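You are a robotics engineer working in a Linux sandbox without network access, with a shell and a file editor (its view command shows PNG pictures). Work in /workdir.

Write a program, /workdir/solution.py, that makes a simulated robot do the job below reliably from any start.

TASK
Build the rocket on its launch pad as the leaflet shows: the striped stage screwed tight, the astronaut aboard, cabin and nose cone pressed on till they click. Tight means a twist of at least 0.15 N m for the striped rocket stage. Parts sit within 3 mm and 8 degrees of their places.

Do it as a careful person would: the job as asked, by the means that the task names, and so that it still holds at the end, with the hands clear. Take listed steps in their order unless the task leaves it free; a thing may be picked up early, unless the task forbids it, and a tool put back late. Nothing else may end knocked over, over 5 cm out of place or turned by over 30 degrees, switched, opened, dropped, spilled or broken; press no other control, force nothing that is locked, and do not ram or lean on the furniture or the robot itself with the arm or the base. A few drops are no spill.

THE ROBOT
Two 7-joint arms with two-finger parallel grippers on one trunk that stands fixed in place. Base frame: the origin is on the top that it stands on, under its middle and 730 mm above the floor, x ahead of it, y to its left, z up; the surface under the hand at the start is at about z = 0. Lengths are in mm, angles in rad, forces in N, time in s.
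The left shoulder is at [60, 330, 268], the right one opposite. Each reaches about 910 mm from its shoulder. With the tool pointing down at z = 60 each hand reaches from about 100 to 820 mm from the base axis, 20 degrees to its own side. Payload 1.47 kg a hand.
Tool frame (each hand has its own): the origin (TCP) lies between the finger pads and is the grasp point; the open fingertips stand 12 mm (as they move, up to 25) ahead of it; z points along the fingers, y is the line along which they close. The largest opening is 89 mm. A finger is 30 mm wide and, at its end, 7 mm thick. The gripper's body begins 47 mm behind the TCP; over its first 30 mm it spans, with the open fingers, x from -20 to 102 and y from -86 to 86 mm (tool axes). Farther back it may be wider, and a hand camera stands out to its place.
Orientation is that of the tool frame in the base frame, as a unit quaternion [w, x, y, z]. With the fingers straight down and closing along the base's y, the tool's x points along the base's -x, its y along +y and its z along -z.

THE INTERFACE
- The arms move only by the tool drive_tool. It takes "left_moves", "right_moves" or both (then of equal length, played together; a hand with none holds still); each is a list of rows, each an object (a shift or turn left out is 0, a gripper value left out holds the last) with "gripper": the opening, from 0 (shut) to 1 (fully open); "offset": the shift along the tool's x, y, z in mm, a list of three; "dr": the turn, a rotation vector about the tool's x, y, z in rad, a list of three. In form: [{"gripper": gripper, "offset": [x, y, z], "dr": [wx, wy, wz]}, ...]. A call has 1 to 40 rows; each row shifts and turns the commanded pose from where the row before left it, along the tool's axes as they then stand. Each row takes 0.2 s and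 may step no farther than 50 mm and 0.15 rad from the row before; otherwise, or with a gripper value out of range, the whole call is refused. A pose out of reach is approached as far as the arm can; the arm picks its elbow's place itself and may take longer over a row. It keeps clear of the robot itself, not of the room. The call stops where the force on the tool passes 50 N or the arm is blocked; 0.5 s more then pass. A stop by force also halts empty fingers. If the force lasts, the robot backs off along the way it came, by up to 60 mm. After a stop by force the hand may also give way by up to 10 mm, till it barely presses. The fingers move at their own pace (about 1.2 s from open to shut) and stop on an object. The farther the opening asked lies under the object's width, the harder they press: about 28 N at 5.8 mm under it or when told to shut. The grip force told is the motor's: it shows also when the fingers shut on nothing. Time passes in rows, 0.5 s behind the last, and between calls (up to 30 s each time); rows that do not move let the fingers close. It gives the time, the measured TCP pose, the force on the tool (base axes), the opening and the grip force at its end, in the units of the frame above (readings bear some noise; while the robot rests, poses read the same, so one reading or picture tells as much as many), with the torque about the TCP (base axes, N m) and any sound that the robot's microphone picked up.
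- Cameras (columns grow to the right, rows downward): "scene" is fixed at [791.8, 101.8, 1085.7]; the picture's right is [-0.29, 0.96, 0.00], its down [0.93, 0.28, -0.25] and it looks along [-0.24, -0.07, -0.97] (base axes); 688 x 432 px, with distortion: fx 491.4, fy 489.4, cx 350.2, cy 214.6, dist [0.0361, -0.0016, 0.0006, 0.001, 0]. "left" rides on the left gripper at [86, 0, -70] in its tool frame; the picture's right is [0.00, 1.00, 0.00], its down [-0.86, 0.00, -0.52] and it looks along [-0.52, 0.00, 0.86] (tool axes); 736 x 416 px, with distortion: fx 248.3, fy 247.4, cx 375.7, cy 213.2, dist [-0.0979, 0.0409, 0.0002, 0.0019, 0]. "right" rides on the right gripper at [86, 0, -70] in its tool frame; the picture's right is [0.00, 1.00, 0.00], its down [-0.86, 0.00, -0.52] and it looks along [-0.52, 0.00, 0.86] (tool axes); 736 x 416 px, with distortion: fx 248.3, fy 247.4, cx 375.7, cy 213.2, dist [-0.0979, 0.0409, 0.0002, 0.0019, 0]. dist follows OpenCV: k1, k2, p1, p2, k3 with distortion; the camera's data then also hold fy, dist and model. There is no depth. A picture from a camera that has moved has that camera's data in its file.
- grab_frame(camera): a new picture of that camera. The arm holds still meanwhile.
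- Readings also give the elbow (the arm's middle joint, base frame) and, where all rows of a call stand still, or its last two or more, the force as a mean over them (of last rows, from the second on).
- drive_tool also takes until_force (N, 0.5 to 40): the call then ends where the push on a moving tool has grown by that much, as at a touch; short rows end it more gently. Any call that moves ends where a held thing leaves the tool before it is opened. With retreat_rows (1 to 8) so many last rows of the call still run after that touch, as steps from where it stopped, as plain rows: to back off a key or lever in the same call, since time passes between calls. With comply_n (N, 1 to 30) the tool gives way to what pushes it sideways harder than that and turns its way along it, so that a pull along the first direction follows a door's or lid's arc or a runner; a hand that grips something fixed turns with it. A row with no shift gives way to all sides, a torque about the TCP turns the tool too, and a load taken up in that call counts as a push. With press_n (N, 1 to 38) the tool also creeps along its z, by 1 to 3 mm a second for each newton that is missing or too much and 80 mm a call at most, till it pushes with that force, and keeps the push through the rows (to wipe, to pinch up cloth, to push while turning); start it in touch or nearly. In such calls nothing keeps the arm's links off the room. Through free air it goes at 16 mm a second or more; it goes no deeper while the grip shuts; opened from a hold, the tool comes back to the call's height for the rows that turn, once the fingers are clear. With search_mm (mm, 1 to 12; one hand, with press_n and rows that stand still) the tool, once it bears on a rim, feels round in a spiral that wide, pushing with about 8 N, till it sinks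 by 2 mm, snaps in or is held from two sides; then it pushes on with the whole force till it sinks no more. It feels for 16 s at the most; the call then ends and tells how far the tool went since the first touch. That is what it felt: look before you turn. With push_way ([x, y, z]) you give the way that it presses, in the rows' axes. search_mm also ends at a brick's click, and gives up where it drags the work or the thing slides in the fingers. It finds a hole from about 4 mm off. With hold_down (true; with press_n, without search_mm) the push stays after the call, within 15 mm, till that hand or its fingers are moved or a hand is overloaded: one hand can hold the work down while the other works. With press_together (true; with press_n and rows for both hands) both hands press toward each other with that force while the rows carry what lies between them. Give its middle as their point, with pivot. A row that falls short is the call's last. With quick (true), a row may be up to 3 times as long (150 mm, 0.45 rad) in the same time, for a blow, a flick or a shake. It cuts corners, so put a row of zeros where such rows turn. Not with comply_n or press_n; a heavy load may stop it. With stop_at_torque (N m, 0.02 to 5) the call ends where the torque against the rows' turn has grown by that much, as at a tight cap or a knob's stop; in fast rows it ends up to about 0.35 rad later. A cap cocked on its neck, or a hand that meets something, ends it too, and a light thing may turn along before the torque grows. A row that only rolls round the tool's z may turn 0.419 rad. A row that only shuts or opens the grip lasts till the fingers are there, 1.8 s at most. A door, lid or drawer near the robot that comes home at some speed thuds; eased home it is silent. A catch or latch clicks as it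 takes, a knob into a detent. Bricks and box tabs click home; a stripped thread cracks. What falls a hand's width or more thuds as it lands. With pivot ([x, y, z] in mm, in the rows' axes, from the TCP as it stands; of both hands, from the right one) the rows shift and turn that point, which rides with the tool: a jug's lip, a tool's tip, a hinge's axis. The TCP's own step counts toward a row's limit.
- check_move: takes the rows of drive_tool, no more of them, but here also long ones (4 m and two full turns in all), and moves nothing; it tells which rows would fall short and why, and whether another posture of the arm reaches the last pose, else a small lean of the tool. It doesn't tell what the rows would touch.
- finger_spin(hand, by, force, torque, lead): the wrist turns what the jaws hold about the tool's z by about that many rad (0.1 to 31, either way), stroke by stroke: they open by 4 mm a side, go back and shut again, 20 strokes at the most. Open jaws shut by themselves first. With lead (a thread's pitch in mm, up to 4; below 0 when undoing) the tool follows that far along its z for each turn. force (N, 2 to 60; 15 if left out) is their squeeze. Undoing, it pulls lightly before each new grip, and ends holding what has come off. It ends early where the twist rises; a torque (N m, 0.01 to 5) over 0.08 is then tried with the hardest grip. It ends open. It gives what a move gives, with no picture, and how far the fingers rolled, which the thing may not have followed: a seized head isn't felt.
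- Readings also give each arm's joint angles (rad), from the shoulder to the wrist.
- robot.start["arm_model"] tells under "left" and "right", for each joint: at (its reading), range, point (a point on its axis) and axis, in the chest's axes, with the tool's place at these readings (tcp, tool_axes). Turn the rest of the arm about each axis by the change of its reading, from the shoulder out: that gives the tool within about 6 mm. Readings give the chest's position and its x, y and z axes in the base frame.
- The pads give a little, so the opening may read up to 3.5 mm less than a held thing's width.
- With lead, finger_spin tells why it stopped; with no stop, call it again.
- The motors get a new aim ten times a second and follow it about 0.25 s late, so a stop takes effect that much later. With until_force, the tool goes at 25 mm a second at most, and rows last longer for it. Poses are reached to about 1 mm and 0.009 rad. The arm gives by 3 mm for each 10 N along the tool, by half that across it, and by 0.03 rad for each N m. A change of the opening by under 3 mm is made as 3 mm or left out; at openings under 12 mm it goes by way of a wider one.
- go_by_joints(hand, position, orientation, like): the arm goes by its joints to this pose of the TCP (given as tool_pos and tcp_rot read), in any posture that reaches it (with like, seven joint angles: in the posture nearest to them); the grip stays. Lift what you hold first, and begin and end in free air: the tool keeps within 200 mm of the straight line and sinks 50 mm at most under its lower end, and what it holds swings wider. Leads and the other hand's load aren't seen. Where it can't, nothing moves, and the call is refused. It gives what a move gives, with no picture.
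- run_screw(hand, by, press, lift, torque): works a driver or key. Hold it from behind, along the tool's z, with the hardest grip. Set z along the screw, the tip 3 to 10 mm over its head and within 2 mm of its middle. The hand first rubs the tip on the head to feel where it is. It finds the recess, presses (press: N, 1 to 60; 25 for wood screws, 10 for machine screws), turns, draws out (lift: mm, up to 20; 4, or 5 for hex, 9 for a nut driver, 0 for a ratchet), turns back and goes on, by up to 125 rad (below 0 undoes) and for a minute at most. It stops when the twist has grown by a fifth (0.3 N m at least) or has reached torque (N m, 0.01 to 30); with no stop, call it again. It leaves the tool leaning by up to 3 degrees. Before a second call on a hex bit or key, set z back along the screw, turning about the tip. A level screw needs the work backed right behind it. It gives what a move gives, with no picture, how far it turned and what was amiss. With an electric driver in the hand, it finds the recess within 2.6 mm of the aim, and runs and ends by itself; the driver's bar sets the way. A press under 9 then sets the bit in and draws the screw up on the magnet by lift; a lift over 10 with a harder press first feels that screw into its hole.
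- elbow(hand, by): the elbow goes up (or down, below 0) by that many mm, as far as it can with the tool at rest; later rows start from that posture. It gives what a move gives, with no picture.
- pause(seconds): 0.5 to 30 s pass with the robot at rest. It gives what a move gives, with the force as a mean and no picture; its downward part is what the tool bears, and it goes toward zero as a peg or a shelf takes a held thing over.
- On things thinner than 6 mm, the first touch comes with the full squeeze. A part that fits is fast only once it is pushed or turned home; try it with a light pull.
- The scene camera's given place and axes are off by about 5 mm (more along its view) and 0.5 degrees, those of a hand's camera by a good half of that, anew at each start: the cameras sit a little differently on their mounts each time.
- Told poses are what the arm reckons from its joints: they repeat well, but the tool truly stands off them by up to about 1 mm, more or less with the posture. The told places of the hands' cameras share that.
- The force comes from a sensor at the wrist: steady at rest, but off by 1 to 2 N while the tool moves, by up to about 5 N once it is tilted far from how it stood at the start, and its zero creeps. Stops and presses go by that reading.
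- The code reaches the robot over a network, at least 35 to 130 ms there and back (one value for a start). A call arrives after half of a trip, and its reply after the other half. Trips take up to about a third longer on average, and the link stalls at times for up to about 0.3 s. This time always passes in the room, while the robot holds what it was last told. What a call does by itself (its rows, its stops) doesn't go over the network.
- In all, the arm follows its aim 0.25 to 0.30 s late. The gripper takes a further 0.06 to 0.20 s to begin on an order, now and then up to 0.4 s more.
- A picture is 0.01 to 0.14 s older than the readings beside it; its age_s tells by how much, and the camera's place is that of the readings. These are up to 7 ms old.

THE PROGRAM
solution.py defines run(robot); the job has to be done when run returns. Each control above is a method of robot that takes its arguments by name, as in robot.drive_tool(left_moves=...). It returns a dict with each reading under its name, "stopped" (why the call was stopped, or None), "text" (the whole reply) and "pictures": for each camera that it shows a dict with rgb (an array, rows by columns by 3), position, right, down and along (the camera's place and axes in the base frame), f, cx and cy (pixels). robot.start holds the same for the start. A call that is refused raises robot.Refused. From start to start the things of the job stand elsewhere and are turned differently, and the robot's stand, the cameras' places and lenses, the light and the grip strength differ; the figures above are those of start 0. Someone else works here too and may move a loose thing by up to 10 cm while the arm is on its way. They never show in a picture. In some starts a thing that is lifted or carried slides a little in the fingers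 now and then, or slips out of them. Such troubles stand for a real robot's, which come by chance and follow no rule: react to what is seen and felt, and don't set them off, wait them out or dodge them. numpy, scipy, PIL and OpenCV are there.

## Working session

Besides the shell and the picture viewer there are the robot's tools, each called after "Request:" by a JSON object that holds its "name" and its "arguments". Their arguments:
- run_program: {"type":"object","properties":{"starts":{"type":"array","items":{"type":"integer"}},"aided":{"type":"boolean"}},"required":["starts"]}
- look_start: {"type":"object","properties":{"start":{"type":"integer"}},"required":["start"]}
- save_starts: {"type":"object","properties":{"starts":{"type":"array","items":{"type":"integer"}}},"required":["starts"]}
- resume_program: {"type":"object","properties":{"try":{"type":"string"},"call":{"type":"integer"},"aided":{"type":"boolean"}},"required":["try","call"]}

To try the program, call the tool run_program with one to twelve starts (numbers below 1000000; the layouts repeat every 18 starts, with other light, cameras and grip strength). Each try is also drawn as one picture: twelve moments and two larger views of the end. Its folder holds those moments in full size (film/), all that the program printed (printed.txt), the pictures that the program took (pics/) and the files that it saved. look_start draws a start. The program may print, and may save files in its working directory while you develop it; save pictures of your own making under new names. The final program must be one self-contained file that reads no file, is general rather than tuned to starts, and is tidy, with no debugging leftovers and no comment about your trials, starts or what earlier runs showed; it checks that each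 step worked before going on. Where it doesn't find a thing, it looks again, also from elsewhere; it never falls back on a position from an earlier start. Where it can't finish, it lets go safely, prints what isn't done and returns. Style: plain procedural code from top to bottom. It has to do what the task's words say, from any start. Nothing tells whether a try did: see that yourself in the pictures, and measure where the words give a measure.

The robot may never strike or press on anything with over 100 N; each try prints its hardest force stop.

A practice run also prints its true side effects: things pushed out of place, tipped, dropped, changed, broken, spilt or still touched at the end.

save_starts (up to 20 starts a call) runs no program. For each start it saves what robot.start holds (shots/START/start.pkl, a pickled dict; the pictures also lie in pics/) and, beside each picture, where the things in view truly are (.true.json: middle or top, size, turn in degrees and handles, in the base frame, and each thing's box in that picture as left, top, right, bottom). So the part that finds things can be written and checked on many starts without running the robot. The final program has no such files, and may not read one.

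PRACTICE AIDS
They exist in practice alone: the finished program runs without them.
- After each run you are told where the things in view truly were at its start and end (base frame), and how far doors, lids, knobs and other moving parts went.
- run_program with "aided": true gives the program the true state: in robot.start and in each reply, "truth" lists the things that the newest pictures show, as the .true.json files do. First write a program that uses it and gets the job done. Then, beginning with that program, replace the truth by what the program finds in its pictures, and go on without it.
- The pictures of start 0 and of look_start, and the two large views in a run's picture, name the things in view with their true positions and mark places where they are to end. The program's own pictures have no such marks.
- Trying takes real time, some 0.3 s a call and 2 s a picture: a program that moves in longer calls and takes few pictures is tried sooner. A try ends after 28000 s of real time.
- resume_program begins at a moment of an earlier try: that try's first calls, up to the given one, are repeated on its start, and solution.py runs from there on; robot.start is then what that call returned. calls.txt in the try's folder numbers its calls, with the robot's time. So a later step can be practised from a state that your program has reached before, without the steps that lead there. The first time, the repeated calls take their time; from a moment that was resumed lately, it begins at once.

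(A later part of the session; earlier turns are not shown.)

```bash
cd /workdir && wc -l src/*.py && cat src/j_build.py
```

```text
   85 src/a_head.py
  167 src/b_shapes.py
   82 src/c_parts.py
  123 src/d_vision.py
  282 src/e_arms.py
  102 src/f_look.py
  263 src/g_find.py
  168 src/h_locate.py
  197 src/i_grasp.py
  250 src/j_build.py
   49 src/m_main.py
  114 src/z_dev.py
 1882 total


# ------------------------------------------------------------------------------------ building

# For each kind of part: the part that guides it, its seat in that part's frame, how far over the
# seat it enters, and how far over the seat it is in.
SEATS = {
    "nozzle": ("pad", shift(z=12), 92, 27),
    "tail": ("pad", shift(z=36), 68, 2.5),
    "fin": ("tail", shift(13.45, 0, -17), 39, 2.5),
    "ring": ("pad", shift(z=80), 24, 2.5),
    "stage": ("pad", shift(z=90), 14, 8.5),
    "cabin": ("stage", shift(z=50), 7, 3.5),
    "astronaut": ("cabin", shift(z=12), 28, 3.3),
    "nose": ("cabin", shift(z=32.7), 26, 3.8),
}
NOZZLE_DROP = 25
OFFSETS = np.array(list(itertools.product(np.arange(-3, 3.1, 0.2), repeat=2)))
TIGHT = 0.21
THREAD_PITCH = 1.25
WRIST_SWING = 2.6


def seats_of(name):
    """The poses in which a part would be in its place."""
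    base, seat, _, _ = SEATS[kind_of(name)]
    seats = [pose_of(base) @ spin(angle) @ seat for angle in turns_of("tail" if name in FINS else name)]
    return [seat for seat in seats if name not in FINS
            or all(np.linalg.norm((seat - pose_of(other))[:3, 3]) > 8 for other in FINS if other in STATE["rocket"])]


def take_as_seated(name):
    """Counts a part to the rocket if it was seen in its place. Tells whether it was."""
    pose = pose_of(name)
    seat = min(seats_of(name), key=lambda seat: np.linalg.norm((seat - pose)[:3]))
    miss = (pose - seat)[:3, 3]
    show('seat check', pose, seat)  # DEV
    seated = np.linalg.norm(miss[:2]) < 2.5 and -2.5 < miss[2] < {"stage": 8.5, "cabin": 3.5, "nose": 3.8}.get(name, 2.2) and angle_between(pose[:3, 2], Z) < 0.12
    if seated:
        note(name, seat)
        STATE["rocket"].append(name)
    return seated


def bring(hand, name):
    """Carries the held part over its seat and measures both there. Gives the tool's pose at the seat."""
    thing = STATE["things"][name]
    base, _, entry, _ = SEATS[thing["kind"]]
    for _ in range(4):
        k = visit(hand, [shift(z=entry + 14) @ seat @ inverse(thing["in hand"]) for seat in seats_of(name)], 3)
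        if k is None:
            raise Trouble(f"the {hand} hand can't bring the {name} to the rocket")
        view, before = look_in_hand(hand), pose_of("pad")
        if not track_rocket([view]):
            find_rocket()
            continue
        show('pad moved', pose_of("pad"), before); b4 = pose_of(base)  # DEV
        guide = fit(SHAPES[base], pose_of(base), [view], (2.5, 1.5), (1, 1, 0.1, 0.001, 0.001, 0.01), others=solids([base], middle_of(base), 150))
        show('guide ' + base, guide, b4)  # DEV
        goal = guide @ inverse(pose_of(base)) @ seats_of(name)[k] @ inverse(thing["in hand"])
        if np.linalg.norm((shift(z=entry + 14) @ goal - STATE["aim"][hand])[:3, 3]) < 6:
            return goal
    raise Trouble(f"the {name} did not come to rest over its place")


def likeliest_offset(misses, doubt):
    """Where to try next, beside the goal: near it, but away from the offsets that missed."""
    chance = (1 + (OFFSETS ** 2).sum(1) / doubt ** 2) ** -2
    for miss in misses:
        chance *= 1 - 0.85 * np.exp(-((OFFSETS - miss) ** 2).sum(1) / 0.3)
    return OFFSETS[chance.argmax()]


def lower(hand, height, pace, force):
    """Moves the tool down to a height, or till it touches with a force. Tells whether it touched."""
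    return bool(drive(hand, shift(z=height - STATE["aim"][hand][2, 3]) @ STATE["aim"][hand], pace, until_force=force)["stopped"])


def insert(hand, name, goal, doubt):
    """Lowers the held part to its seat. Where it lands on a rim, it lifts it and tries beside that
    point. Tells whether the part is in."""
    _, _, entry, inside = SEATS[kind_of(name)]
    end = goal[2, 3] + (NOZZLE_DROP if name == "nozzle" else -2)
    drive(hand, shift(z=entry + 5) @ goal, 6)
    tare(hand)
    lowest, misses, force = np.inf, [], 4
    for _ in range(14):
        if not lower(hand, max(end, STATE["aim"][hand][2, 3] - 8), 1.3, force):
            lower(hand, end, 2.2, 4)
        *aside, left = (told_pose(hand) - goal)[:3, 3]
        print('   left', round(left, 1), np.array(aside), felt(hand))  # DEV
        if left < inside:
            return True
        if left < lowest - 1.5:
            lowest, misses, force = left, [], 8
        else:
            misses.append(aside)
            twist = (0, 0.04, -0.04, 0, 0.08, -0.08)[len(misses) % 6] * (name == "tail")
            drive(hand, shift(*likeliest_offset(misses, doubt), left + 3) @ goal @ spin(twist), 6)
            force = 4
    drive(hand, shift(z=goal[2, 3] + entry + 14 - STATE["aim"][hand][2, 3]) @ STATE["aim"][hand], 3)
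    return False


def put_on(name, attempt):
    """Fetches a part and puts it on the rocket."""
    for _ in range(4):
        hand, views = locate(name, attempt)
        if take_as_seated(name):
            return
        for hand in (hand, other_hand(hand)):
            park(other_hand(hand))
            cost, *plan = plan_mounting(hand, name, [shift(z=NOZZLE_DROP * (name == "nozzle")) @ seat for seat in seats_of(name)])
            print('   mounting cost', hand, cost)  # DEV
            if np.isfinite(cost) or pose_of(name)[2, 2] < 0.4:
                break
        if np.isfinite(cost):
            break
        rearrange(nearest_hands(middle_of(name))[0], name, views)
    else:
        raise Trouble(f"the {name} did not come to stand")
    pick_up(hand, name, views, *plan)
    STATE["clicks"] = 0
    if not any(insert(hand, name, bring(hand, name), doubt) for doubt in (1.0, 1.8, 3.0)):
        raise Trouble(f"the {name} does not go in")
    if felt(hand)[2] > 1.5:
        bear_down(hand, 0, 1)
    back_off(hand)
    if name == "nozzle":
        note(name, shift(z=(seats_of(name)[0] - pose_of(name))[2, 3]) @ pose_of(name))
    view = snap(hand)
    track_rocket([view], (3, 2))
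    share = refit(name, [view], (0.3, 0.3, 4, 0.01, 0.01, 0.01), reaches=(6, 4, 2.5, 1.5))
    print('   seated share', round(share, 2))  # DEV
    if share < 0.15 or not take_as_seated(name):
        raise Trouble(f"the {name} is not seen in its place")


def come_over(name, attempt, tool, gap):
    """Takes a hand to where it will grip or press a part of the rocket, given as the tool's pose
    on that part. Gives the hand and that pose, as a last look has it."""
    hand = nearest_hands(middle_of(name))[attempt % 3 == 2]
    park(other_hand(hand))
    set_gap(hand, gap)
    for _ in range(3):
        tools = [spin(angle) @ tool for angle in turns_of(name)]
        k = visit(hand, [shift(z=APPROACH) @ pose_of(name) @ choice for choice in tools], 5)
        if k is None:
            break
        if track_rocket([snap(hand)]):
            return hand, pose_of(name) @ tools[k]
        find_rocket()
    raise Trouble(f"the {hand} hand can't get at the {name}")


def wrist_roll(hand):
    """How far the wrist has rolled about the tool's z."""
    model = STATE["arms"][hand]
    return joint_angles(hand)[6] * np.sign(np.dot(model["axis"][6], model["tool_axes"][2]))


def screw_on(hand, angle, **options):
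    """Turns the tool to the right, following the thread. Tells whether it was stopped."""
    return bool(drive(hand, STATE["aim"][hand] @ spin(angle) @ shift(z=THREAD_PITCH * angle / (2 * np.pi)), twist=0.1, **options)["stopped"])


def run_down(hand):
    """Turns the gripped stage till it resists or the wrist's swing is used up. Tells whether it resists."""
    for angle in [(WRIST_SWING - wrist_roll(hand)) / 4] * 4:
        bear_down(hand, 14, 2)
        stopped = angle > 0 and screw_on(hand, angle, stop_at_torque=0.09)
        print('   roll', round(wrist_roll(hand), 2), stopped, felt(hand), told_pose(hand)[:3, 3])  # DEV
        if stopped:
            return True
    return False


def tighten(hand):
    """Turns the gripped stage in small steps while it resists. Gives the torque that it came to."""
    bear_down(hand, 20)
    torques = [0.0] * 4
    while len(torques) < 30 and wrist_roll(hand) < WRIST_SWING + 0.3:
        screw_on(hand, 0.025)
        torques.append(felt(hand)[5])
        print('   tighten', round(wrist_roll(hand), 2), felt(hand), told_pose(hand)[:3, 3])  # DEV
        if np.median(torques[-5:]) >= TIGHT or len(torques) > 12 and np.median(torques[-7:]) < 0.06:
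            break
    return np.median(torques[-5:])


def screw_tight(name, attempt):
    """Turns the stage down the stud, stroke by stroke, till it resists with the torque TIGHT."""
    hand, goal = come_over(name, attempt, grasp_pose(name, 0), 64)
    drive(hand, goal, 10, until_force=6)
    twist = 0.0
    for _ in range(8):
        for _ in range(2):
            drive(hand, STATE["aim"][hand] @ spin(max(-WRIST_SWING - wrist_roll(hand), -3)), twist=0.4)
        if not track_rocket([snap(hand)], (5, 3, 2)):
            raise Trouble("the rocket has moved")
        show('stage from tool', pose_of(name), STATE["aim"][hand])  # DEV
        drive(hand, frame((pose_of(name) @ grasp_pose(name, 0))[:3, 3], STATE["aim"][hand][:3, :3]), 3)
        tare(hand)
        if abs(set_gap(hand, 0) - GRIPS[name][0]) > 3:
            raise Trouble("the fingers missed the stage")
        if twist > 0.1 or run_down(hand):
            twist = tighten(hand)
        bear_down(hand, 0, 1)
        set_gap(hand, 64)
        if twist >= TIGHT:
            break
    drive(hand, shift(z=APPROACH) @ STATE["aim"][hand], 15)
    view = snap(hand)
    track_rocket([view])
    seat = pose_of(name)
    refit(name, [view], (0.3, 0.3, 4, 0.01, 0.01, 0.01), reaches=(6, 4, 2.5, 1.5))
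    height = (pose_of(name) - seat)[2, 3]
    print('   stage height', height)  # DEV
    note(name, seat)
    if twist < TIGHT or height > 2.5:
        raise Trouble("the stage is not tight on its seat")


def press_home(name, attempt):
    """Presses on the cabin's floor or the nose's tip with shut fingertips till it clicks."""
    if STATE["clicks"]:
        return
    top, aside = {"cabin": (16.7, 0), "nose": (69.4, 3.5)}[name]
    hand, goal = come_over(name, attempt, pointing_down(top * Z, 0) @ shift(0, aside, -finger_reach(0)), 0)
    drive(hand, shift(z=28 if name == "cabin" else 10) @ goal, 10)
    tare(hand)
    drive(hand, shift(z=-5) @ goal, 2.2, until_force=4)
    if abs((told_pose(hand) - goal)[2, 3] - 1) > 3.5:
        raise Trouble(f"the fingers did not land on the {name}")
    for force in (9, 15, 21, 27, 33, 38, 42):
        if not STATE["clicks"]:
            bear_down(hand, force, 2)
            print('   press', force, (told_pose(hand) - goal)[:3, 3], felt(hand))  # DEV
    bear_down(hand, 0, 1)
    drive(hand, shift(z=APPROACH) @ STATE["aim"][hand], 10)
    if not STATE["clicks"]:
        raise Trouble(f"the {name} did not click")


def make_room(name, attempt):
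    """Moves loose parts that lie on or against the launch pad to a board."""
    for part in itertools.chain(*LOOK_ALIKES):
        if part in STATE["things"] and np.linalg.norm((middle_of(part) - middle_of(name))[:2]) < 62 + SHAPES[part]["radius"]:
            hand, views = locate(part, attempt)
            rearrange(hand, part, views)
```

```bash
cd /workdir && cat src/h_locate.py src/m_main.py
```

```text
# ------------------------------------------------------------------------------------ locating

TABLE_MIDDLE = np.array([420.0, 0.0, 0.0])
LOOK_ALIKES = (("nozzle",), ("stage", "tail"), ("cabin", "ring"), ("nose",), ("astronaut",))

# Rounds of places that each hand looks at, on its own side of the table: x, y and the camera's heading.
LOOKOUTS = (((540, 20, 2.6), (330, 230, -1.57), (520, 340, 3.14)),
            ((680, 160, 3.14), (470, 520, -2.4), (200, 150, -0.6), (470, 200, 1.9)))
CLOSE = ((1.1, 175, 0.1), (-1.1, 175, 0.1))
WIDE = ((0.9, 330, 0.2), (-1.3, 330, 0.2))
ALL_ROUND = ((-1.7, 260, 0.1), (-0.9, 200, 0.35), (0, 215, -0.15), (0.9, 260, 0.4), (1.7, 215, 0.0))


def overview(lookouts):
    """Views of the whole table."""
    views = []
    for hand, side in zip(HANDS, (1, -1)):
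        park(other_hand(hand))
        for x, y, yaw in lookouts:
            if visit(hand, [looking_at((x, side * y, 0), distance, side * yaw, 0.33) for distance in (450, 480)]) is not None:
                views.append(snap(hand))
    park("right")
    return views + [snap("scene")]


def find(names, views, middle, within, least=0.1):
    """Notes the places of the named things that the views show clearly enough. Gives their names."""
    found = {name: pose for name, (share, pose) in search(names, views, middle, within).items() if share > least}
    for name, pose in found.items():
        note(name, pose)
    return list(found)


def survey():
    """Finds the leaflet, the boards, the pad and the parts, and how the cameras sit on their mounts."""
    note("stand", np.eye(4))
    for hand in HANDS:
        drive(hand, shift(z=max(0, 350 - STATE["aim"][hand][2, 3])) @ STATE["aim"][hand])
    views = []
    for lookouts in LOOKOUTS:
        views += overview(lookouts)
        sight_fingers(views)
        gauge_table(views)
        if len([name for names in (FURNITURE[:1], FURNITURE[1:3], FURNITURE[3:]) for name in find(names, views, TABLE_MIDDLE, 680)]) == len(FURNITURE):
            break
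    if "pad" not in STATE["things"]:
        raise Trouble("the launch pad is not to be seen")
    boards = [name for name in FURNITURE[1:3] if name in STATE["things"]]
    for board in boards:
        hand = nearest_hands(middle_of(board))[0]
        views += look_round(hand, middle_of(board), [(0, 380, 0.25)])
        park(hand)
    calibrate(boards + ["pad"], views, (8, 5, 3, 2, 1.5))
    if "fin board" in boards:
        for k, name in enumerate(FINS):
            note(name, pose_of("fin board") @ shift(-84.6, 50 * k - 65, 13))
    for names in LOOK_ALIKES:
        find(names, views, TABLE_MIDDLE, 680)
    study_pad()


def study_pad():
    """Measures the pad, and with it the cameras, from close by and all round."""
    for _ in range(3):
        middle, views = middle_of("pad"), []
        for hand in HANDS:
            park(other_hand(hand))
            views += look_round(hand, middle - 12 * Z, ALL_ROUND)
        if views and find(["pad"], views, middle, 140) and min(judge(SHAPES["pad"], pose_of("pad"), [view])[1] for view in views) > 0.05:
            calibrate(["pad"], views, (5, 3, 2, 2, 1.5, 1.5))
            return
        find(["pad"], overview(LOOKOUTS[0]), TABLE_MIDDLE, 680)
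    raise Trouble("the launch pad could not be measured")


def refit(name, views, slack=(20, 20, 20, 0.5, 0.5, 0.5), axes=np.eye(3), reaches=(5, 3, 2, 1.5)):
    """Moves a thing onto its edges in the views. Gives the share of it that they bear out."""
    thing, others = STATE["things"][name], solids([name], middle_of(name), 150)
    thing["pose"] = fit(thing["shape"], thing["pose"], views, reaches, slack, axes, others)
    return judge(thing["shape"], thing["pose"], views, others)[1]


def measure(name, views):
    """Fits a loose part closely; one that stands nearly upright stands quite so. Gives the share borne out."""
    share = refit(name, views, reaches=(3, 2, 1.5))
    if name not in FINS and angle_between(pose_of(name)[:3, 2], Z) < 0.05:
        note(name, moved(pose_of(name), np.r_[0, 0, 0, turn_vector(swing(pose_of(name)[:3, 2], Z))], middle_of(name)))
        share = refit(name, views, (5, 5, 5, 0.001, 0.001, 0.3), reaches=(2, 1.5))
    return share


def locate(name, attempt):
    """Finds a loose part, looking ever wider till close views bear it out. Gives the hand that looked and its views."""
    kin = [other for group in (*LOOK_ALIKES, (name,) * (name in FINS)) if name in group for other in group if other not in STATE["rocket"]]
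    for hand in HANDS:
        set_gap(hand, FULL_GAP)
    last = middle_of(name) * [1, 1, 0] if name in STATE["things"] else None
    if last is not None and STATE["things"][name].pop("fallen", False):
        del STATE["things"][name]
    for lookouts in (None, WIDE, *LOOKOUTS):
        if lookouts is WIDE and last is not None:
            hand = nearest_hands(last)[0]
            park(other_hand(hand))
            find([name], look_round(hand, last, WIDE) + [snap("scene")], last, 260)
        elif lookouts in LOOKOUTS:
            find(kin, overview(lookouts), TABLE_MIDDLE, 680)
        for _ in range(2):
            if name not in STATE["things"]:
                break
            middle = middle_of(name)
            for hand in nearest_hands(middle)[::-1 if attempt % 3 == 2 else 1]:
                park(other_hand(hand))
                views = look_round(hand, middle, CLOSE)
                if len(views) == len(CLOSE):
                    break
            found = search(kin, views, middle, 130) if views else {}
            for other, (share, pose) in found.items():
                if share > (0.2 if other == name else 0.45):
                    note(other, pose)
            if found.get(name, (0,))[0] <= 0.2:
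                STATE["not there"].append((name, middle))
                del STATE["things"][name]
            elif np.linalg.norm(middle_of(name) - middle) < 30:
                measure(name, views)
                return hand, views
    raise Trouble(f"the {name} is not to be found")


def move_rocket(pose):
    change = pose @ inverse(pose_of("pad"))
    for name in ["pad", *STATE["rocket"]]:
        note(name, change @ pose_of(name))


def track_rocket(views, within=15):
    """Follows the pad with all that is on it, within a distance of where it was. Tells whether the views bear it out."""
    shape, names = SHAPES["pad"], ["pad", *STATE["rocket"]]
    rest = dict(others=solids(names, middle_of("pad"), 150),
                riders=[(STATE["things"][name]["shape"], inverse(pose_of("pad")) @ pose_of(name)) for name in names[1:]])
    steps = np.arange(-within, within + 0.1, 1.5 if within < 50 else 3)
    shifts = np.array([shift(x, y) for x, y in itertools.product(steps, steps)])
    spins = np.array([spin(angle) for angle in np.arange(-1, 1, 0.02) * (np.pi if within > 50 else 0.3)])
    pose, results = pose_of("pad"), []
    for changes in (None, shifts, spins):
        if changes is not None:
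            pose = scan(shape, pose if changes is spins else pose_of("pad"), views, changes, **rest)
        pose = fit(shape, pose, views, (3, 2, 1.5), (3, 3, 0.3, 0.001, 0.001, 0.01), **rest)
        edges = edge_support(shape, pose, views, **rest)
        results.append((edges.sum() / (len(edges) + 10) + 0.015 * (changes is None), pose))
    share, pose = max(results, key=lambda result: result[0])
    print('   track', np.array([r[0] for r in results]), (pose - pose_of("pad"))[:3, 3], 'yaw', round(np.degrees(heading((inverse(pose_of("pad")) @ pose)[:3, 0])), 1))  # DEV
    if share > 0.32:
        move_rocket(pose)
    return share > 0.32


def find_rocket():
    """Looks for a pad that is no longer where it was, with a free hand."""
    hand = next(hand for hand in nearest_hands(middle_of("pad")) if not STATE["held"][hand])
    park(other_hand(hand))
    for stations in (WIDE, ALL_ROUND):
        if track_rocket(look_round(hand, middle_of("pad"), stations), 150):
            track_rocket(look_round(hand, middle_of("pad"), ((1.1, 280, 0.1), (-1.1, 280, 0.1))))
            park(hand)
            return
    raise Trouble("the launch pad is not to be seen")


# ------------------------------------------------------------------------------------- the job

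STEPS = [(make_room, "pad"), (put_on, "nozzle"), (put_on, "tail"), *[(put_on, fin) for fin in FINS], (put_on, "ring"),
         (put_on, "stage"), (screw_tight, "stage"), (put_on, "cabin"), (press_home, "cabin"), (put_on, "astronaut"),
         (put_on, "nose"), (press_home, "nose")]


def free_hands():
    """Brings both hands clear and empty after a step that failed."""
    for hand in HANDS:
        if STATE["held"][hand]:
            try:
                drive(hand, shift(z=50) @ STATE["aim"][hand], 10)
                set_down(hand)
            except Trouble as trouble:
                print(trouble)
        if STATE["held"][hand]:
            drive(hand, shift(z=-STATE["aim"][hand][2, 3]) @ STATE["aim"][hand], 5, until_force=3)
        if STATE["aim"][hand][2, 3] < 280:
            back_off(hand)


def do_step(step, name):
    """Tries a step till it works, five times at the most. Tells whether it did."""
    for attempt in range(5):
        try:
            step(name, attempt)
            return True
        except Trouble as trouble:
            print(f"{step.__name__} {name}: {trouble}")
            free_hands()
    return False


def run(robot):
    begin(robot)
    homes = {hand: shift(z=max(0, 350 - pose[2, 3])) @ pose for hand, pose in STATE["aim"].items()}
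    done = 0
    try:
        survey()
        while done < len(STEPS) and do_step(*STEPS[done]):
            done += 1
        for hand in HANDS:
            visit(hand, [homes[hand]])
    except Trouble as trouble:
        print(trouble)
    print("Not done:", ", ".join(f"{step.__name__} {name}" for step, name in STEPS[done:]) or "nothing")
```

```bash
cd /workdir && cat src/a_head.py src/c_parts.py src/d_vision.py
```

```text
"""Builds the toy rocket on its launch pad with two arms.

Lengths are in mm, angles in rad, forces in N. A pose is a 4 x 4 matrix. Every part is found by
fitting its known shape to the edges in pictures of the hand cameras: where it lies, how it sits
in the fingers and where it has come to rest on the rocket.
"""
import itertools

import cv2
import numpy as np
from scipy.optimize import linear_sum_assignment
from scipy.spatial.transform import Rotation

X, Y, Z = np.eye(3)
HANDS = ("left", "right")


# ------------------------------------------------------------------------------------ geometry

def unit(v):
    v = np.asarray(v, float)
    return v / (np.linalg.norm(v, axis=-1, keepdims=True) + 1e-12)


def turn(vector):
    """Rotation matrix of a rotation vector."""
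    return cv2.Rodrigues(np.asarray(vector, float))[0]


def turn_vector(matrix):
    return Rotation.from_matrix(matrix).as_rotvec()


def frame(origin=(0, 0, 0), axes=np.eye(3)):
    pose = np.eye(4)
    pose[:3, :3], pose[:3, 3] = axes, origin
    return pose


def shift(x=0.0, y=0.0, z=0.0):
    return frame((x, y, z))


def spin(angle, axis=Z):
    return frame(axes=turn(angle * axis))


def inverse(pose):
    return frame(-pose[:3, :3].T @ pose[:3, 3], pose[:3, :3].T)


def carry(pose, points):
    return points @ pose[:3, :3].T + pose[:3, 3]


def angle_between(a, b):
    return float(np.arccos(np.clip(unit(a) @ unit(b), -1, 1)))


def swing(a, b):
    """The smallest rotation that takes direction a to direction b."""
    normal = np.cross(unit(a), unit(b))
    if np.linalg.norm(normal) < 1e-9:
        normal = np.cross(a, X if abs(a[0]) < 0.9 else Y)
    return turn(unit(normal) * angle_between(a, b))


def wrap(angle, period=2 * np.pi):
    return (angle + period / 2) % period - period / 2


def heading(vector):
    return float(np.arctan2(vector[1], vector[0]))


def level(angle):
    """The horizontal direction with this heading."""
    return np.array([np.cos(angle), np.sin(angle), 0.0])


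def moved(pose, step, about):
    """The pose shifted by step[:3] and turned by the rotation vector step[3:] about a point."""
    rotation = turn(step[3:])
    return frame(about + step[:3] - rotation @ about, rotation) @ pose


# --------------------------------------------------------------------------- the kit and the hand

UPRIGHT = frame(axes=np.array([X, Z, -Y]).T)
SIDEWAYS = frame(axes=np.array([Y, Z, X]).T)
T_SLOT = np.array([(13.2, -4.9), (17.9, -4.9), (17.9, -2.3), (23.9, -2.3), (23.9, 2.3), (17.9, 2.3), (17.9, 4.9), (13.2, 4.9)])
BOARD = prism([rectangle(-120, 120, -140, 140)], 0, 12, "slate", spacing=7)

SHAPES = {
    "pad": assemble(
        lathe([(0, 0, None), (68, 0, None), (68, 10.5, None), (67.2, 11, "grey"), (59.95, 12.1, "yellow"), (57.25, 12.1, "grey"),
               (31.2, 12.1, "steel"), (0, 12.1, None)], 4),
        prism([rectangle(-6, 6, -6, 6)], 12, 84.4, "steel"),
        lathe([(0, 84, None), (4, 84, None), (4, 91, "steel"), (4, 101.8, "steel"), (3, 104.4, "steel"), (0, 104.4, None)], 1.5)),
    "nozzle": assemble(lathe([(8.7, 0, "black"), (20.7, 0, "black"), (20.7, 8, "black"), (14, 24, "black"), (8.7, 24, None)], 2)),
    "tail": assemble(
        lathe([(0, 0, "white"), (24.1, 0, "white"), (24.1, 44, "white"), (0, 44, None)]),
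        prism([T_SLOT @ turn(k * np.pi / 2 * Z)[:2, :2] for k in range(4)], 4.7, 44.01, "white", cut=True),
        prism([rectangle(-6.15, 6.15, -6.15, 6.15)], -0.01, 44.01, "white", cut=True)),
    "fin": assemble(
        prism([[(4.1, 22.8), (12, 20.6), (34, 0), (45, 0), (45, 32.3), (22, 55.6), (11.2, 60.2), (4.1, 60.2)]], -2.05, 2.05, "red", UPRIGHT, 2),
        prism([rectangle(0, 4.1, 22.8, 60.2)], -4.68, 4.68, "red", UPRIGHT, 2)),
    "ring": assemble(lathe([(8.8, 0, "blue"), (26, 0, "blue"), (26, 9.9, "blue"), (8.8, 9.9, None)])),
    "stage": assemble(lathe([(4.5, 0, "white"), (24, 0, "white"), (24, 30, "red"), (24, 37.9, "white"), (24, 50, "white"),
                             (17, 50, "white"), (17, 55.5, "white"), (15.5, 57, "white"), (0, 57, None), (0, 16, None), (4.5, 16, None)])),
    "cabin": assemble(
        lathe([(0, 7, None), (17.3, 7, None), (17.3, 0, "blue"), (24, 0, "blue"), (24, 11.8, "bluish"), (11.9, 11.8, "bluish"), (11.9, 16.7, "blue"),
               (9.7, 16.7, "blue"), (9.7, 11.8, "blue"), (0, 11.8, None)]),
        lathe([(21, 11.8, None), (24, 11.8, "glass"), (24, 40, "glass"), (21, 40, None)], clear=True)),
    "astronaut": assemble(lathe([(0, 0, "orange"), (8.9, 0, "orange"), (8.9, 4.6, "orange"), (7.75, 8.6, "orange"), (8.75, 23.5, "orange"),
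                                 (5.7, 29.9, "white"), (7.0, 32.4, "white"), (7.9, 34.9, "black"), (7.9, 39.5, "white"),
                                 (7.6, 42, "white"), (4.3, 46, "white"), (0, 46, None)], 1.5)),
    "nose": assemble(lathe([(24.4, 0, "red"), (27.45, 0, "red"), (27.6, 10, "red"), (26.1, 20, "red"), (23.25, 30, "red"), (19.25, 40, "red"),
                            (14.5, 50, "red"), (8.5, 60, "red"), (1.1, 69.4, "red"), (0, 69.4, None), (0, 30, None), (12.2, 30, None),
                            (12.2, 7, "red"), (24.4, 7, None)])),
    "hull board": assemble(BOARD),
    "fin board": assemble(BOARD, prism([rectangle(-95, -25, -90, 110)], 12, 34, "wood", spacing=6)),
    "leaflet": assemble(prism([[(-92, 0), (96, 0), (10, 180)]], -205, 205, None, SIDEWAYS),
                        prism([[(-94, 0), (52, 259), (50, 260), (-96, 1)]], -210, 210, "paper", SIDEWAYS, 12)),
    "stand": assemble(lathe([(0, 0, None), (52, 0, None), (52, 70, None), (25, 100, None), (25, 900, None), (0, 900, None)]),
                      *[prism([circle(66, 0, 25)[0][:, :2] + (60, y)], 0, 150, None) for y in (-330, 330)]),
}
FINS = ("fin 1", "fin 2", "fin 3", "fin 4")

CAMERA_MOUNT = frame((86, 0, -70), np.array([[0, 1, 0], [-0.8559, 0, -0.5172], [-0.5172, 0, 0.8559]]).T)
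FINGER = assemble(prism([[(0, 0), (0, -42), (6, -60), (40, -85), (52, -68), (22, -42), (10, -38), (10, -17), (7.5, -15), (7.5, 0)]],
                        -15, 15, None, SIDEWAYS))
FULL_GAP = 89.0

# The outline of an open finger as the hand's camera sees it: lines in the tool frame, with the way out of the finger.
FINGER_LINES = np.array([((-14.9, 44.4, -22), (-14.9, 44.4, 6), -2 * X), ((-10, 44.4, 9.7), (10, 44.4, 9.7), 2 * Z),
                         ((14, 47.2, 10.2), (14, 50, 10.2), Z), ((14, 52.3, -3), (14, 52.3, 9), Y), ((14, 53.4, -26), (14, 53.4, -11), Y)])
FINGER_POINTS, FINGER_TANGENTS, FINGER_OUTWARD = np.array([(point, unit(b - a), out) for side in (1, -1) for a, b, out in FINGER_LINES * [1, side, 1]
                                                           for point in spread(a, b, 1.5)]).transpose(1, 0, 2)

STATE = {"mount error": {camera: np.eye(4) for camera in HANDS + ("scene",)}, "things": {}, "aim": {},
         "held": dict.fromkeys(HANDS), "tare": dict.fromkeys(HANDS, np.zeros(6)), "clicks": 0, "table": {},
         "not there": [], "rocket": []}


def kind_of(name):
    return "fin" if name in FINS else name


def finger_reach(gap):
    """How far the fingertips stand ahead of the TCP at an opening."""
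    return float(np.sqrt(55 ** 2 - (gap / 2 - 9) ** 2) - 29.8)


def finger_poses(gap):
    return [spin(angle) @ shift(0, gap / 2, finger_reach(gap)) for angle in (0, np.pi)]


def hand_balls(gap):
    """Balls (x, y, z, radius) in the tool frame that cover the hand."""
    finger = [(x, 3.5, z, 3.5) for x in (-11.5, -4, 4, 11.5) for z in (-3.5, -10)]
    finger += [(x, 6.5, z, 7) for x in (-9, 0, 9) for z in (-18, -27, -36)] + [(0, 14, -50, 17), (0, 27, -64, 17), (0, 37, -74, 19)]
    balls = [(x, side * (y + gap / 2), z + finger_reach(gap), r) for x, y, z, r in finger for side in (1, -1)]
    balls += [(x, y, -58, 13) for x in (-12, 12) for y in (-42, -21, 0, 21, 42)] + [(0, y, -82, 31) for y in (-27, 0, 27)]
    balls += [(0, y, z, 41) for y in (-18, 18) for z in (-112, -145)] + [(0, 0, -180, 48)]
    balls += [(92, 0, -81, 25), (68, 0, -98, 14), (50, 0, -110, 14)]
    return np.array(balls, float)

# ------------------------------------------------------------------------------------ pictures

def make_view(picture, camera):
    """What is kept of a picture. A hand camera's place is reckoned from the tool's, as the arm's moves are."""
    u, _, v = np.linalg.svd(np.array([picture["right"], picture["down"], picture["along"]], float).T)
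    told = frame(picture["position"], u @ v)
    rgb = cv2.GaussianBlur(np.asarray(picture["rgb"], np.float32), (0, 0), 0.6)
    view = dict(camera=camera, told=told, rgb=rgb, focal=np.array([picture["f"], picture.get("fy", picture["f"])]),
                centre=np.array([picture["cx"], picture["cy"]]), dist=picture.get("dist", np.zeros(5)), blockers=[])
    if camera in HANDS:
        view["tool"] = frame(STATE["now"][camera + "_tool_pos"], told[:3, :3] @ CAMERA_MOUNT[:3, :3].T)
        view["told"] = view["tool"] @ CAMERA_MOUNT
        view["blockers"] = [(FINGER, view["tool"] @ pose, -1.2) for pose in finger_poses(finger_gap(camera))]
    mask_robot(view)
    return view


def camera_pose(view):
    return view["told"] @ STATE["mount error"][view["camera"]]


def project(view, points):
    local = carry(inverse(camera_pose(view)), points)
    x, y = (local[..., k] / np.maximum(local[..., 2], 1) for k in (0, 1))
    k1, k2, p1, p2, k3 = view["dist"]
    square = np.minimum(x * x + y * y, 4)
    radial = 1 + square * (k1 + square * (k2 + square * k3))
    bent = [x * radial + 2 * p1 * x * y + p2 * (square + 2 * x * x), y * radial + p1 * (square + 2 * y * y) + 2 * p2 * x * y]
    return np.stack(bent, -1) * view["focal"] + view["centre"]


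def in_picture(view, pixels, margin=3):
    """Which pixels lie in the picture and are not taken by the palm or the other arm."""
    rows, columns = view["rgb"].shape[:2]
    u, v = (np.clip(pixels[..., k], 0, size - 1).astype(int) for k, size in enumerate((columns, rows)))
    return (u > margin) & (v > margin) & (u < columns - margin) & (v < rows - margin) & (view["unobstructed"][v, u] > 0)


def sample(image, pixels):
    pixels = pixels.astype(np.float32).reshape(len(pixels), -1, 2)
    return cv2.remap(image, pixels[..., 0], pixels[..., 1], cv2.INTER_LINEAR, borderMode=cv2.BORDER_REPLICATE)


def seen_outline(view, shape, pose, others=(), riders=()):
    """The visible points of a shape's outline, with their directions. Others may hide it. Riders are
    shapes that go with it, with their poses in its frame."""
    eye, seen = camera_pose(view)[:3, 3], []
    group = [(shape, pose, 0.4)] + [(rider, pose @ offset, 0.4) for rider, offset in riders]
    for member, place, _ in group:
        points, tangents = outline(member, carry(inverse(place), eye))
        points, tangents = carry(place, points), tangents @ place[:3, :3].T
        keep = in_picture(view, project(view, points)) & (np.abs((unit(eye - points) * tangents).sum(1)) < 0.97)
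        seen.append(np.hstack([points, tangents])[keep])
    seen = np.vstack(seen)
    seen = seen[~hidden(seen[:, :3], eye, [*view["blockers"], *group, *others])]
    return seen[:, :3], seen[:, 3:]


def match_edges(view, points, tangents, reach):
    """Looks across the outline for the picture's edges. Gives for each point the pixels that it
    moves across its edge for a mm along x, y and z, the pixels to that edge and its clearness."""
    if len(points) == 0:
        return np.zeros((0, 3)), np.zeros(0), np.zeros(0)
    pixels = project(view, points[:, None] + 0.1 * np.vstack([np.zeros(3), np.eye(3)]))
    slopes = (pixels[:, 1:] - pixels[:, :1]) / 0.1
    along = unit(np.einsum("ni,nij->nj", tangents, slopes))
    across = along[:, ::-1] * [1, -1]
    offsets = np.arange(-reach - 1, reach + 1.1, 0.5)
    line = pixels[:, :1] + offsets[:, None] * across[:, None]
    before, after = (sample(view["rgb"], line + side * along[:, None]) for side in (-0.8, 0.8))
    colour = (before + after) / 2
    change = np.linalg.norm(colour[:, 2:] - colour[:, :-2], axis=2)
    clean = change - 0.6 * np.linalg.norm(after - before, axis=2)[:, 1:-1]
    contrast = np.maximum(clean - 1.0, 0) / (0.035 * colour[:, 1:-1].mean(2) + 3.5)
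    peak = (change[:, 1:-1] >= change[:, :-2]) & (change[:, 1:-1] > change[:, 2:])
    clearness = (contrast / (contrast + 1))[:, 1:-1] * peak
    best = np.argmax(clearness * np.exp(-0.9 * (offsets[2:-2] / reach) ** 2), 1)
    rows = np.arange(len(points))
    a, b, c = (change[rows, best + k] for k in range(3))
    distance = offsets[2:-2][best] + np.clip(0.25 * (a - c) / np.minimum(a - 2 * b + c, -1e-6), -0.25, 0.25)
    return np.einsum("nij,nj->ni", slopes, across), distance, clearness[rows, best]


def edge_rows(view, points, tangents, reach, about):
    """Weighted equations for a step of the outline: its shift, and its turn about a point."""
    slopes, distance, clearness = match_edges(view, points, tangents, reach)
    weight = clearness / (1 + (distance / (0.4 * reach)) ** 2) / (0.4 + 0.25 * reach)
    return np.hstack([slopes, np.cross(points - about, slopes)]) * weight[:, None], distance * weight


def fit(shape, pose, views, reaches, slack, axes=np.eye(3), others=(), riders=()):
    """Moves a shape till its outline lies on the edges in the views, which are looked for within
    each reach in turn. The slack tells how far it may be from the given pose, along and about the axes."""
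    stiffness = np.kron(np.eye(2), axes.T) / np.array(slack)[:, None]
    gone = np.zeros(6)
    for reach in reaches:
        seen = [(view, carry(inverse(pose), points), tangents @ pose[:3, :3])
                for view in views for points, tangents in [seen_outline(view, shape, pose, others, riders)]]
        for _ in range(2):
            middle = carry(pose, shape["middle"])
            blocks = [edge_rows(view, carry(pose, points), tangents @ pose[:3, :3].T, reach, middle) for view, points, tangents in seen]
            blocks.append((stiffness, -stiffness @ gone))
            step = np.linalg.lstsq(np.vstack([b[0] for b in blocks]), np.concatenate([b[1] for b in blocks]), rcond=None)[0]
            pose, gone = moved(pose, step, middle), gone + step
    return pose


def scan(shape, pose, views, changes, others=(), riders=()):
    """Of some changes to a shape's pose, in its own frame, the one that lays its outline on the most edges. Gives that pose."""
    scores, choices = np.zeros(len(changes)), pose @ changes
    for view in views:
        points, tangents = seen_outline(view, shape, pose, others, riders)
        some = slice(None, None, len(points) // 300 + 1)
        ends = [carry(inverse(pose), points[some] + step * tangents[some]) for step in (0, 0.1)]
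        for first in range(0, len(choices) * bool(len(points)), 500):
            chunk = choices[first:first + 500]
            pixels, ahead = (project(view, end @ chunk[:, :3, :3].transpose(0, 2, 1) + chunk[:, None, :3, 3]) for end in ends)
            along = unit(ahead - pixels)
            left, right, before, after = (sample(view["rgb"], pixels + side * way) for way in (along[..., ::-1] * [1, -1], along) for side in (1.2, -1.2))
            contrast = np.maximum(np.linalg.norm(left - right, axis=2) - np.linalg.norm(before - after, axis=2) - 1, 0) / (0.035 * left.mean(2) + 3.5)
            scores[first:first + 500] += (contrast / (contrast + 1) * in_picture(view, pixels)).sum(1)
    return choices[scores.argmax()]
```

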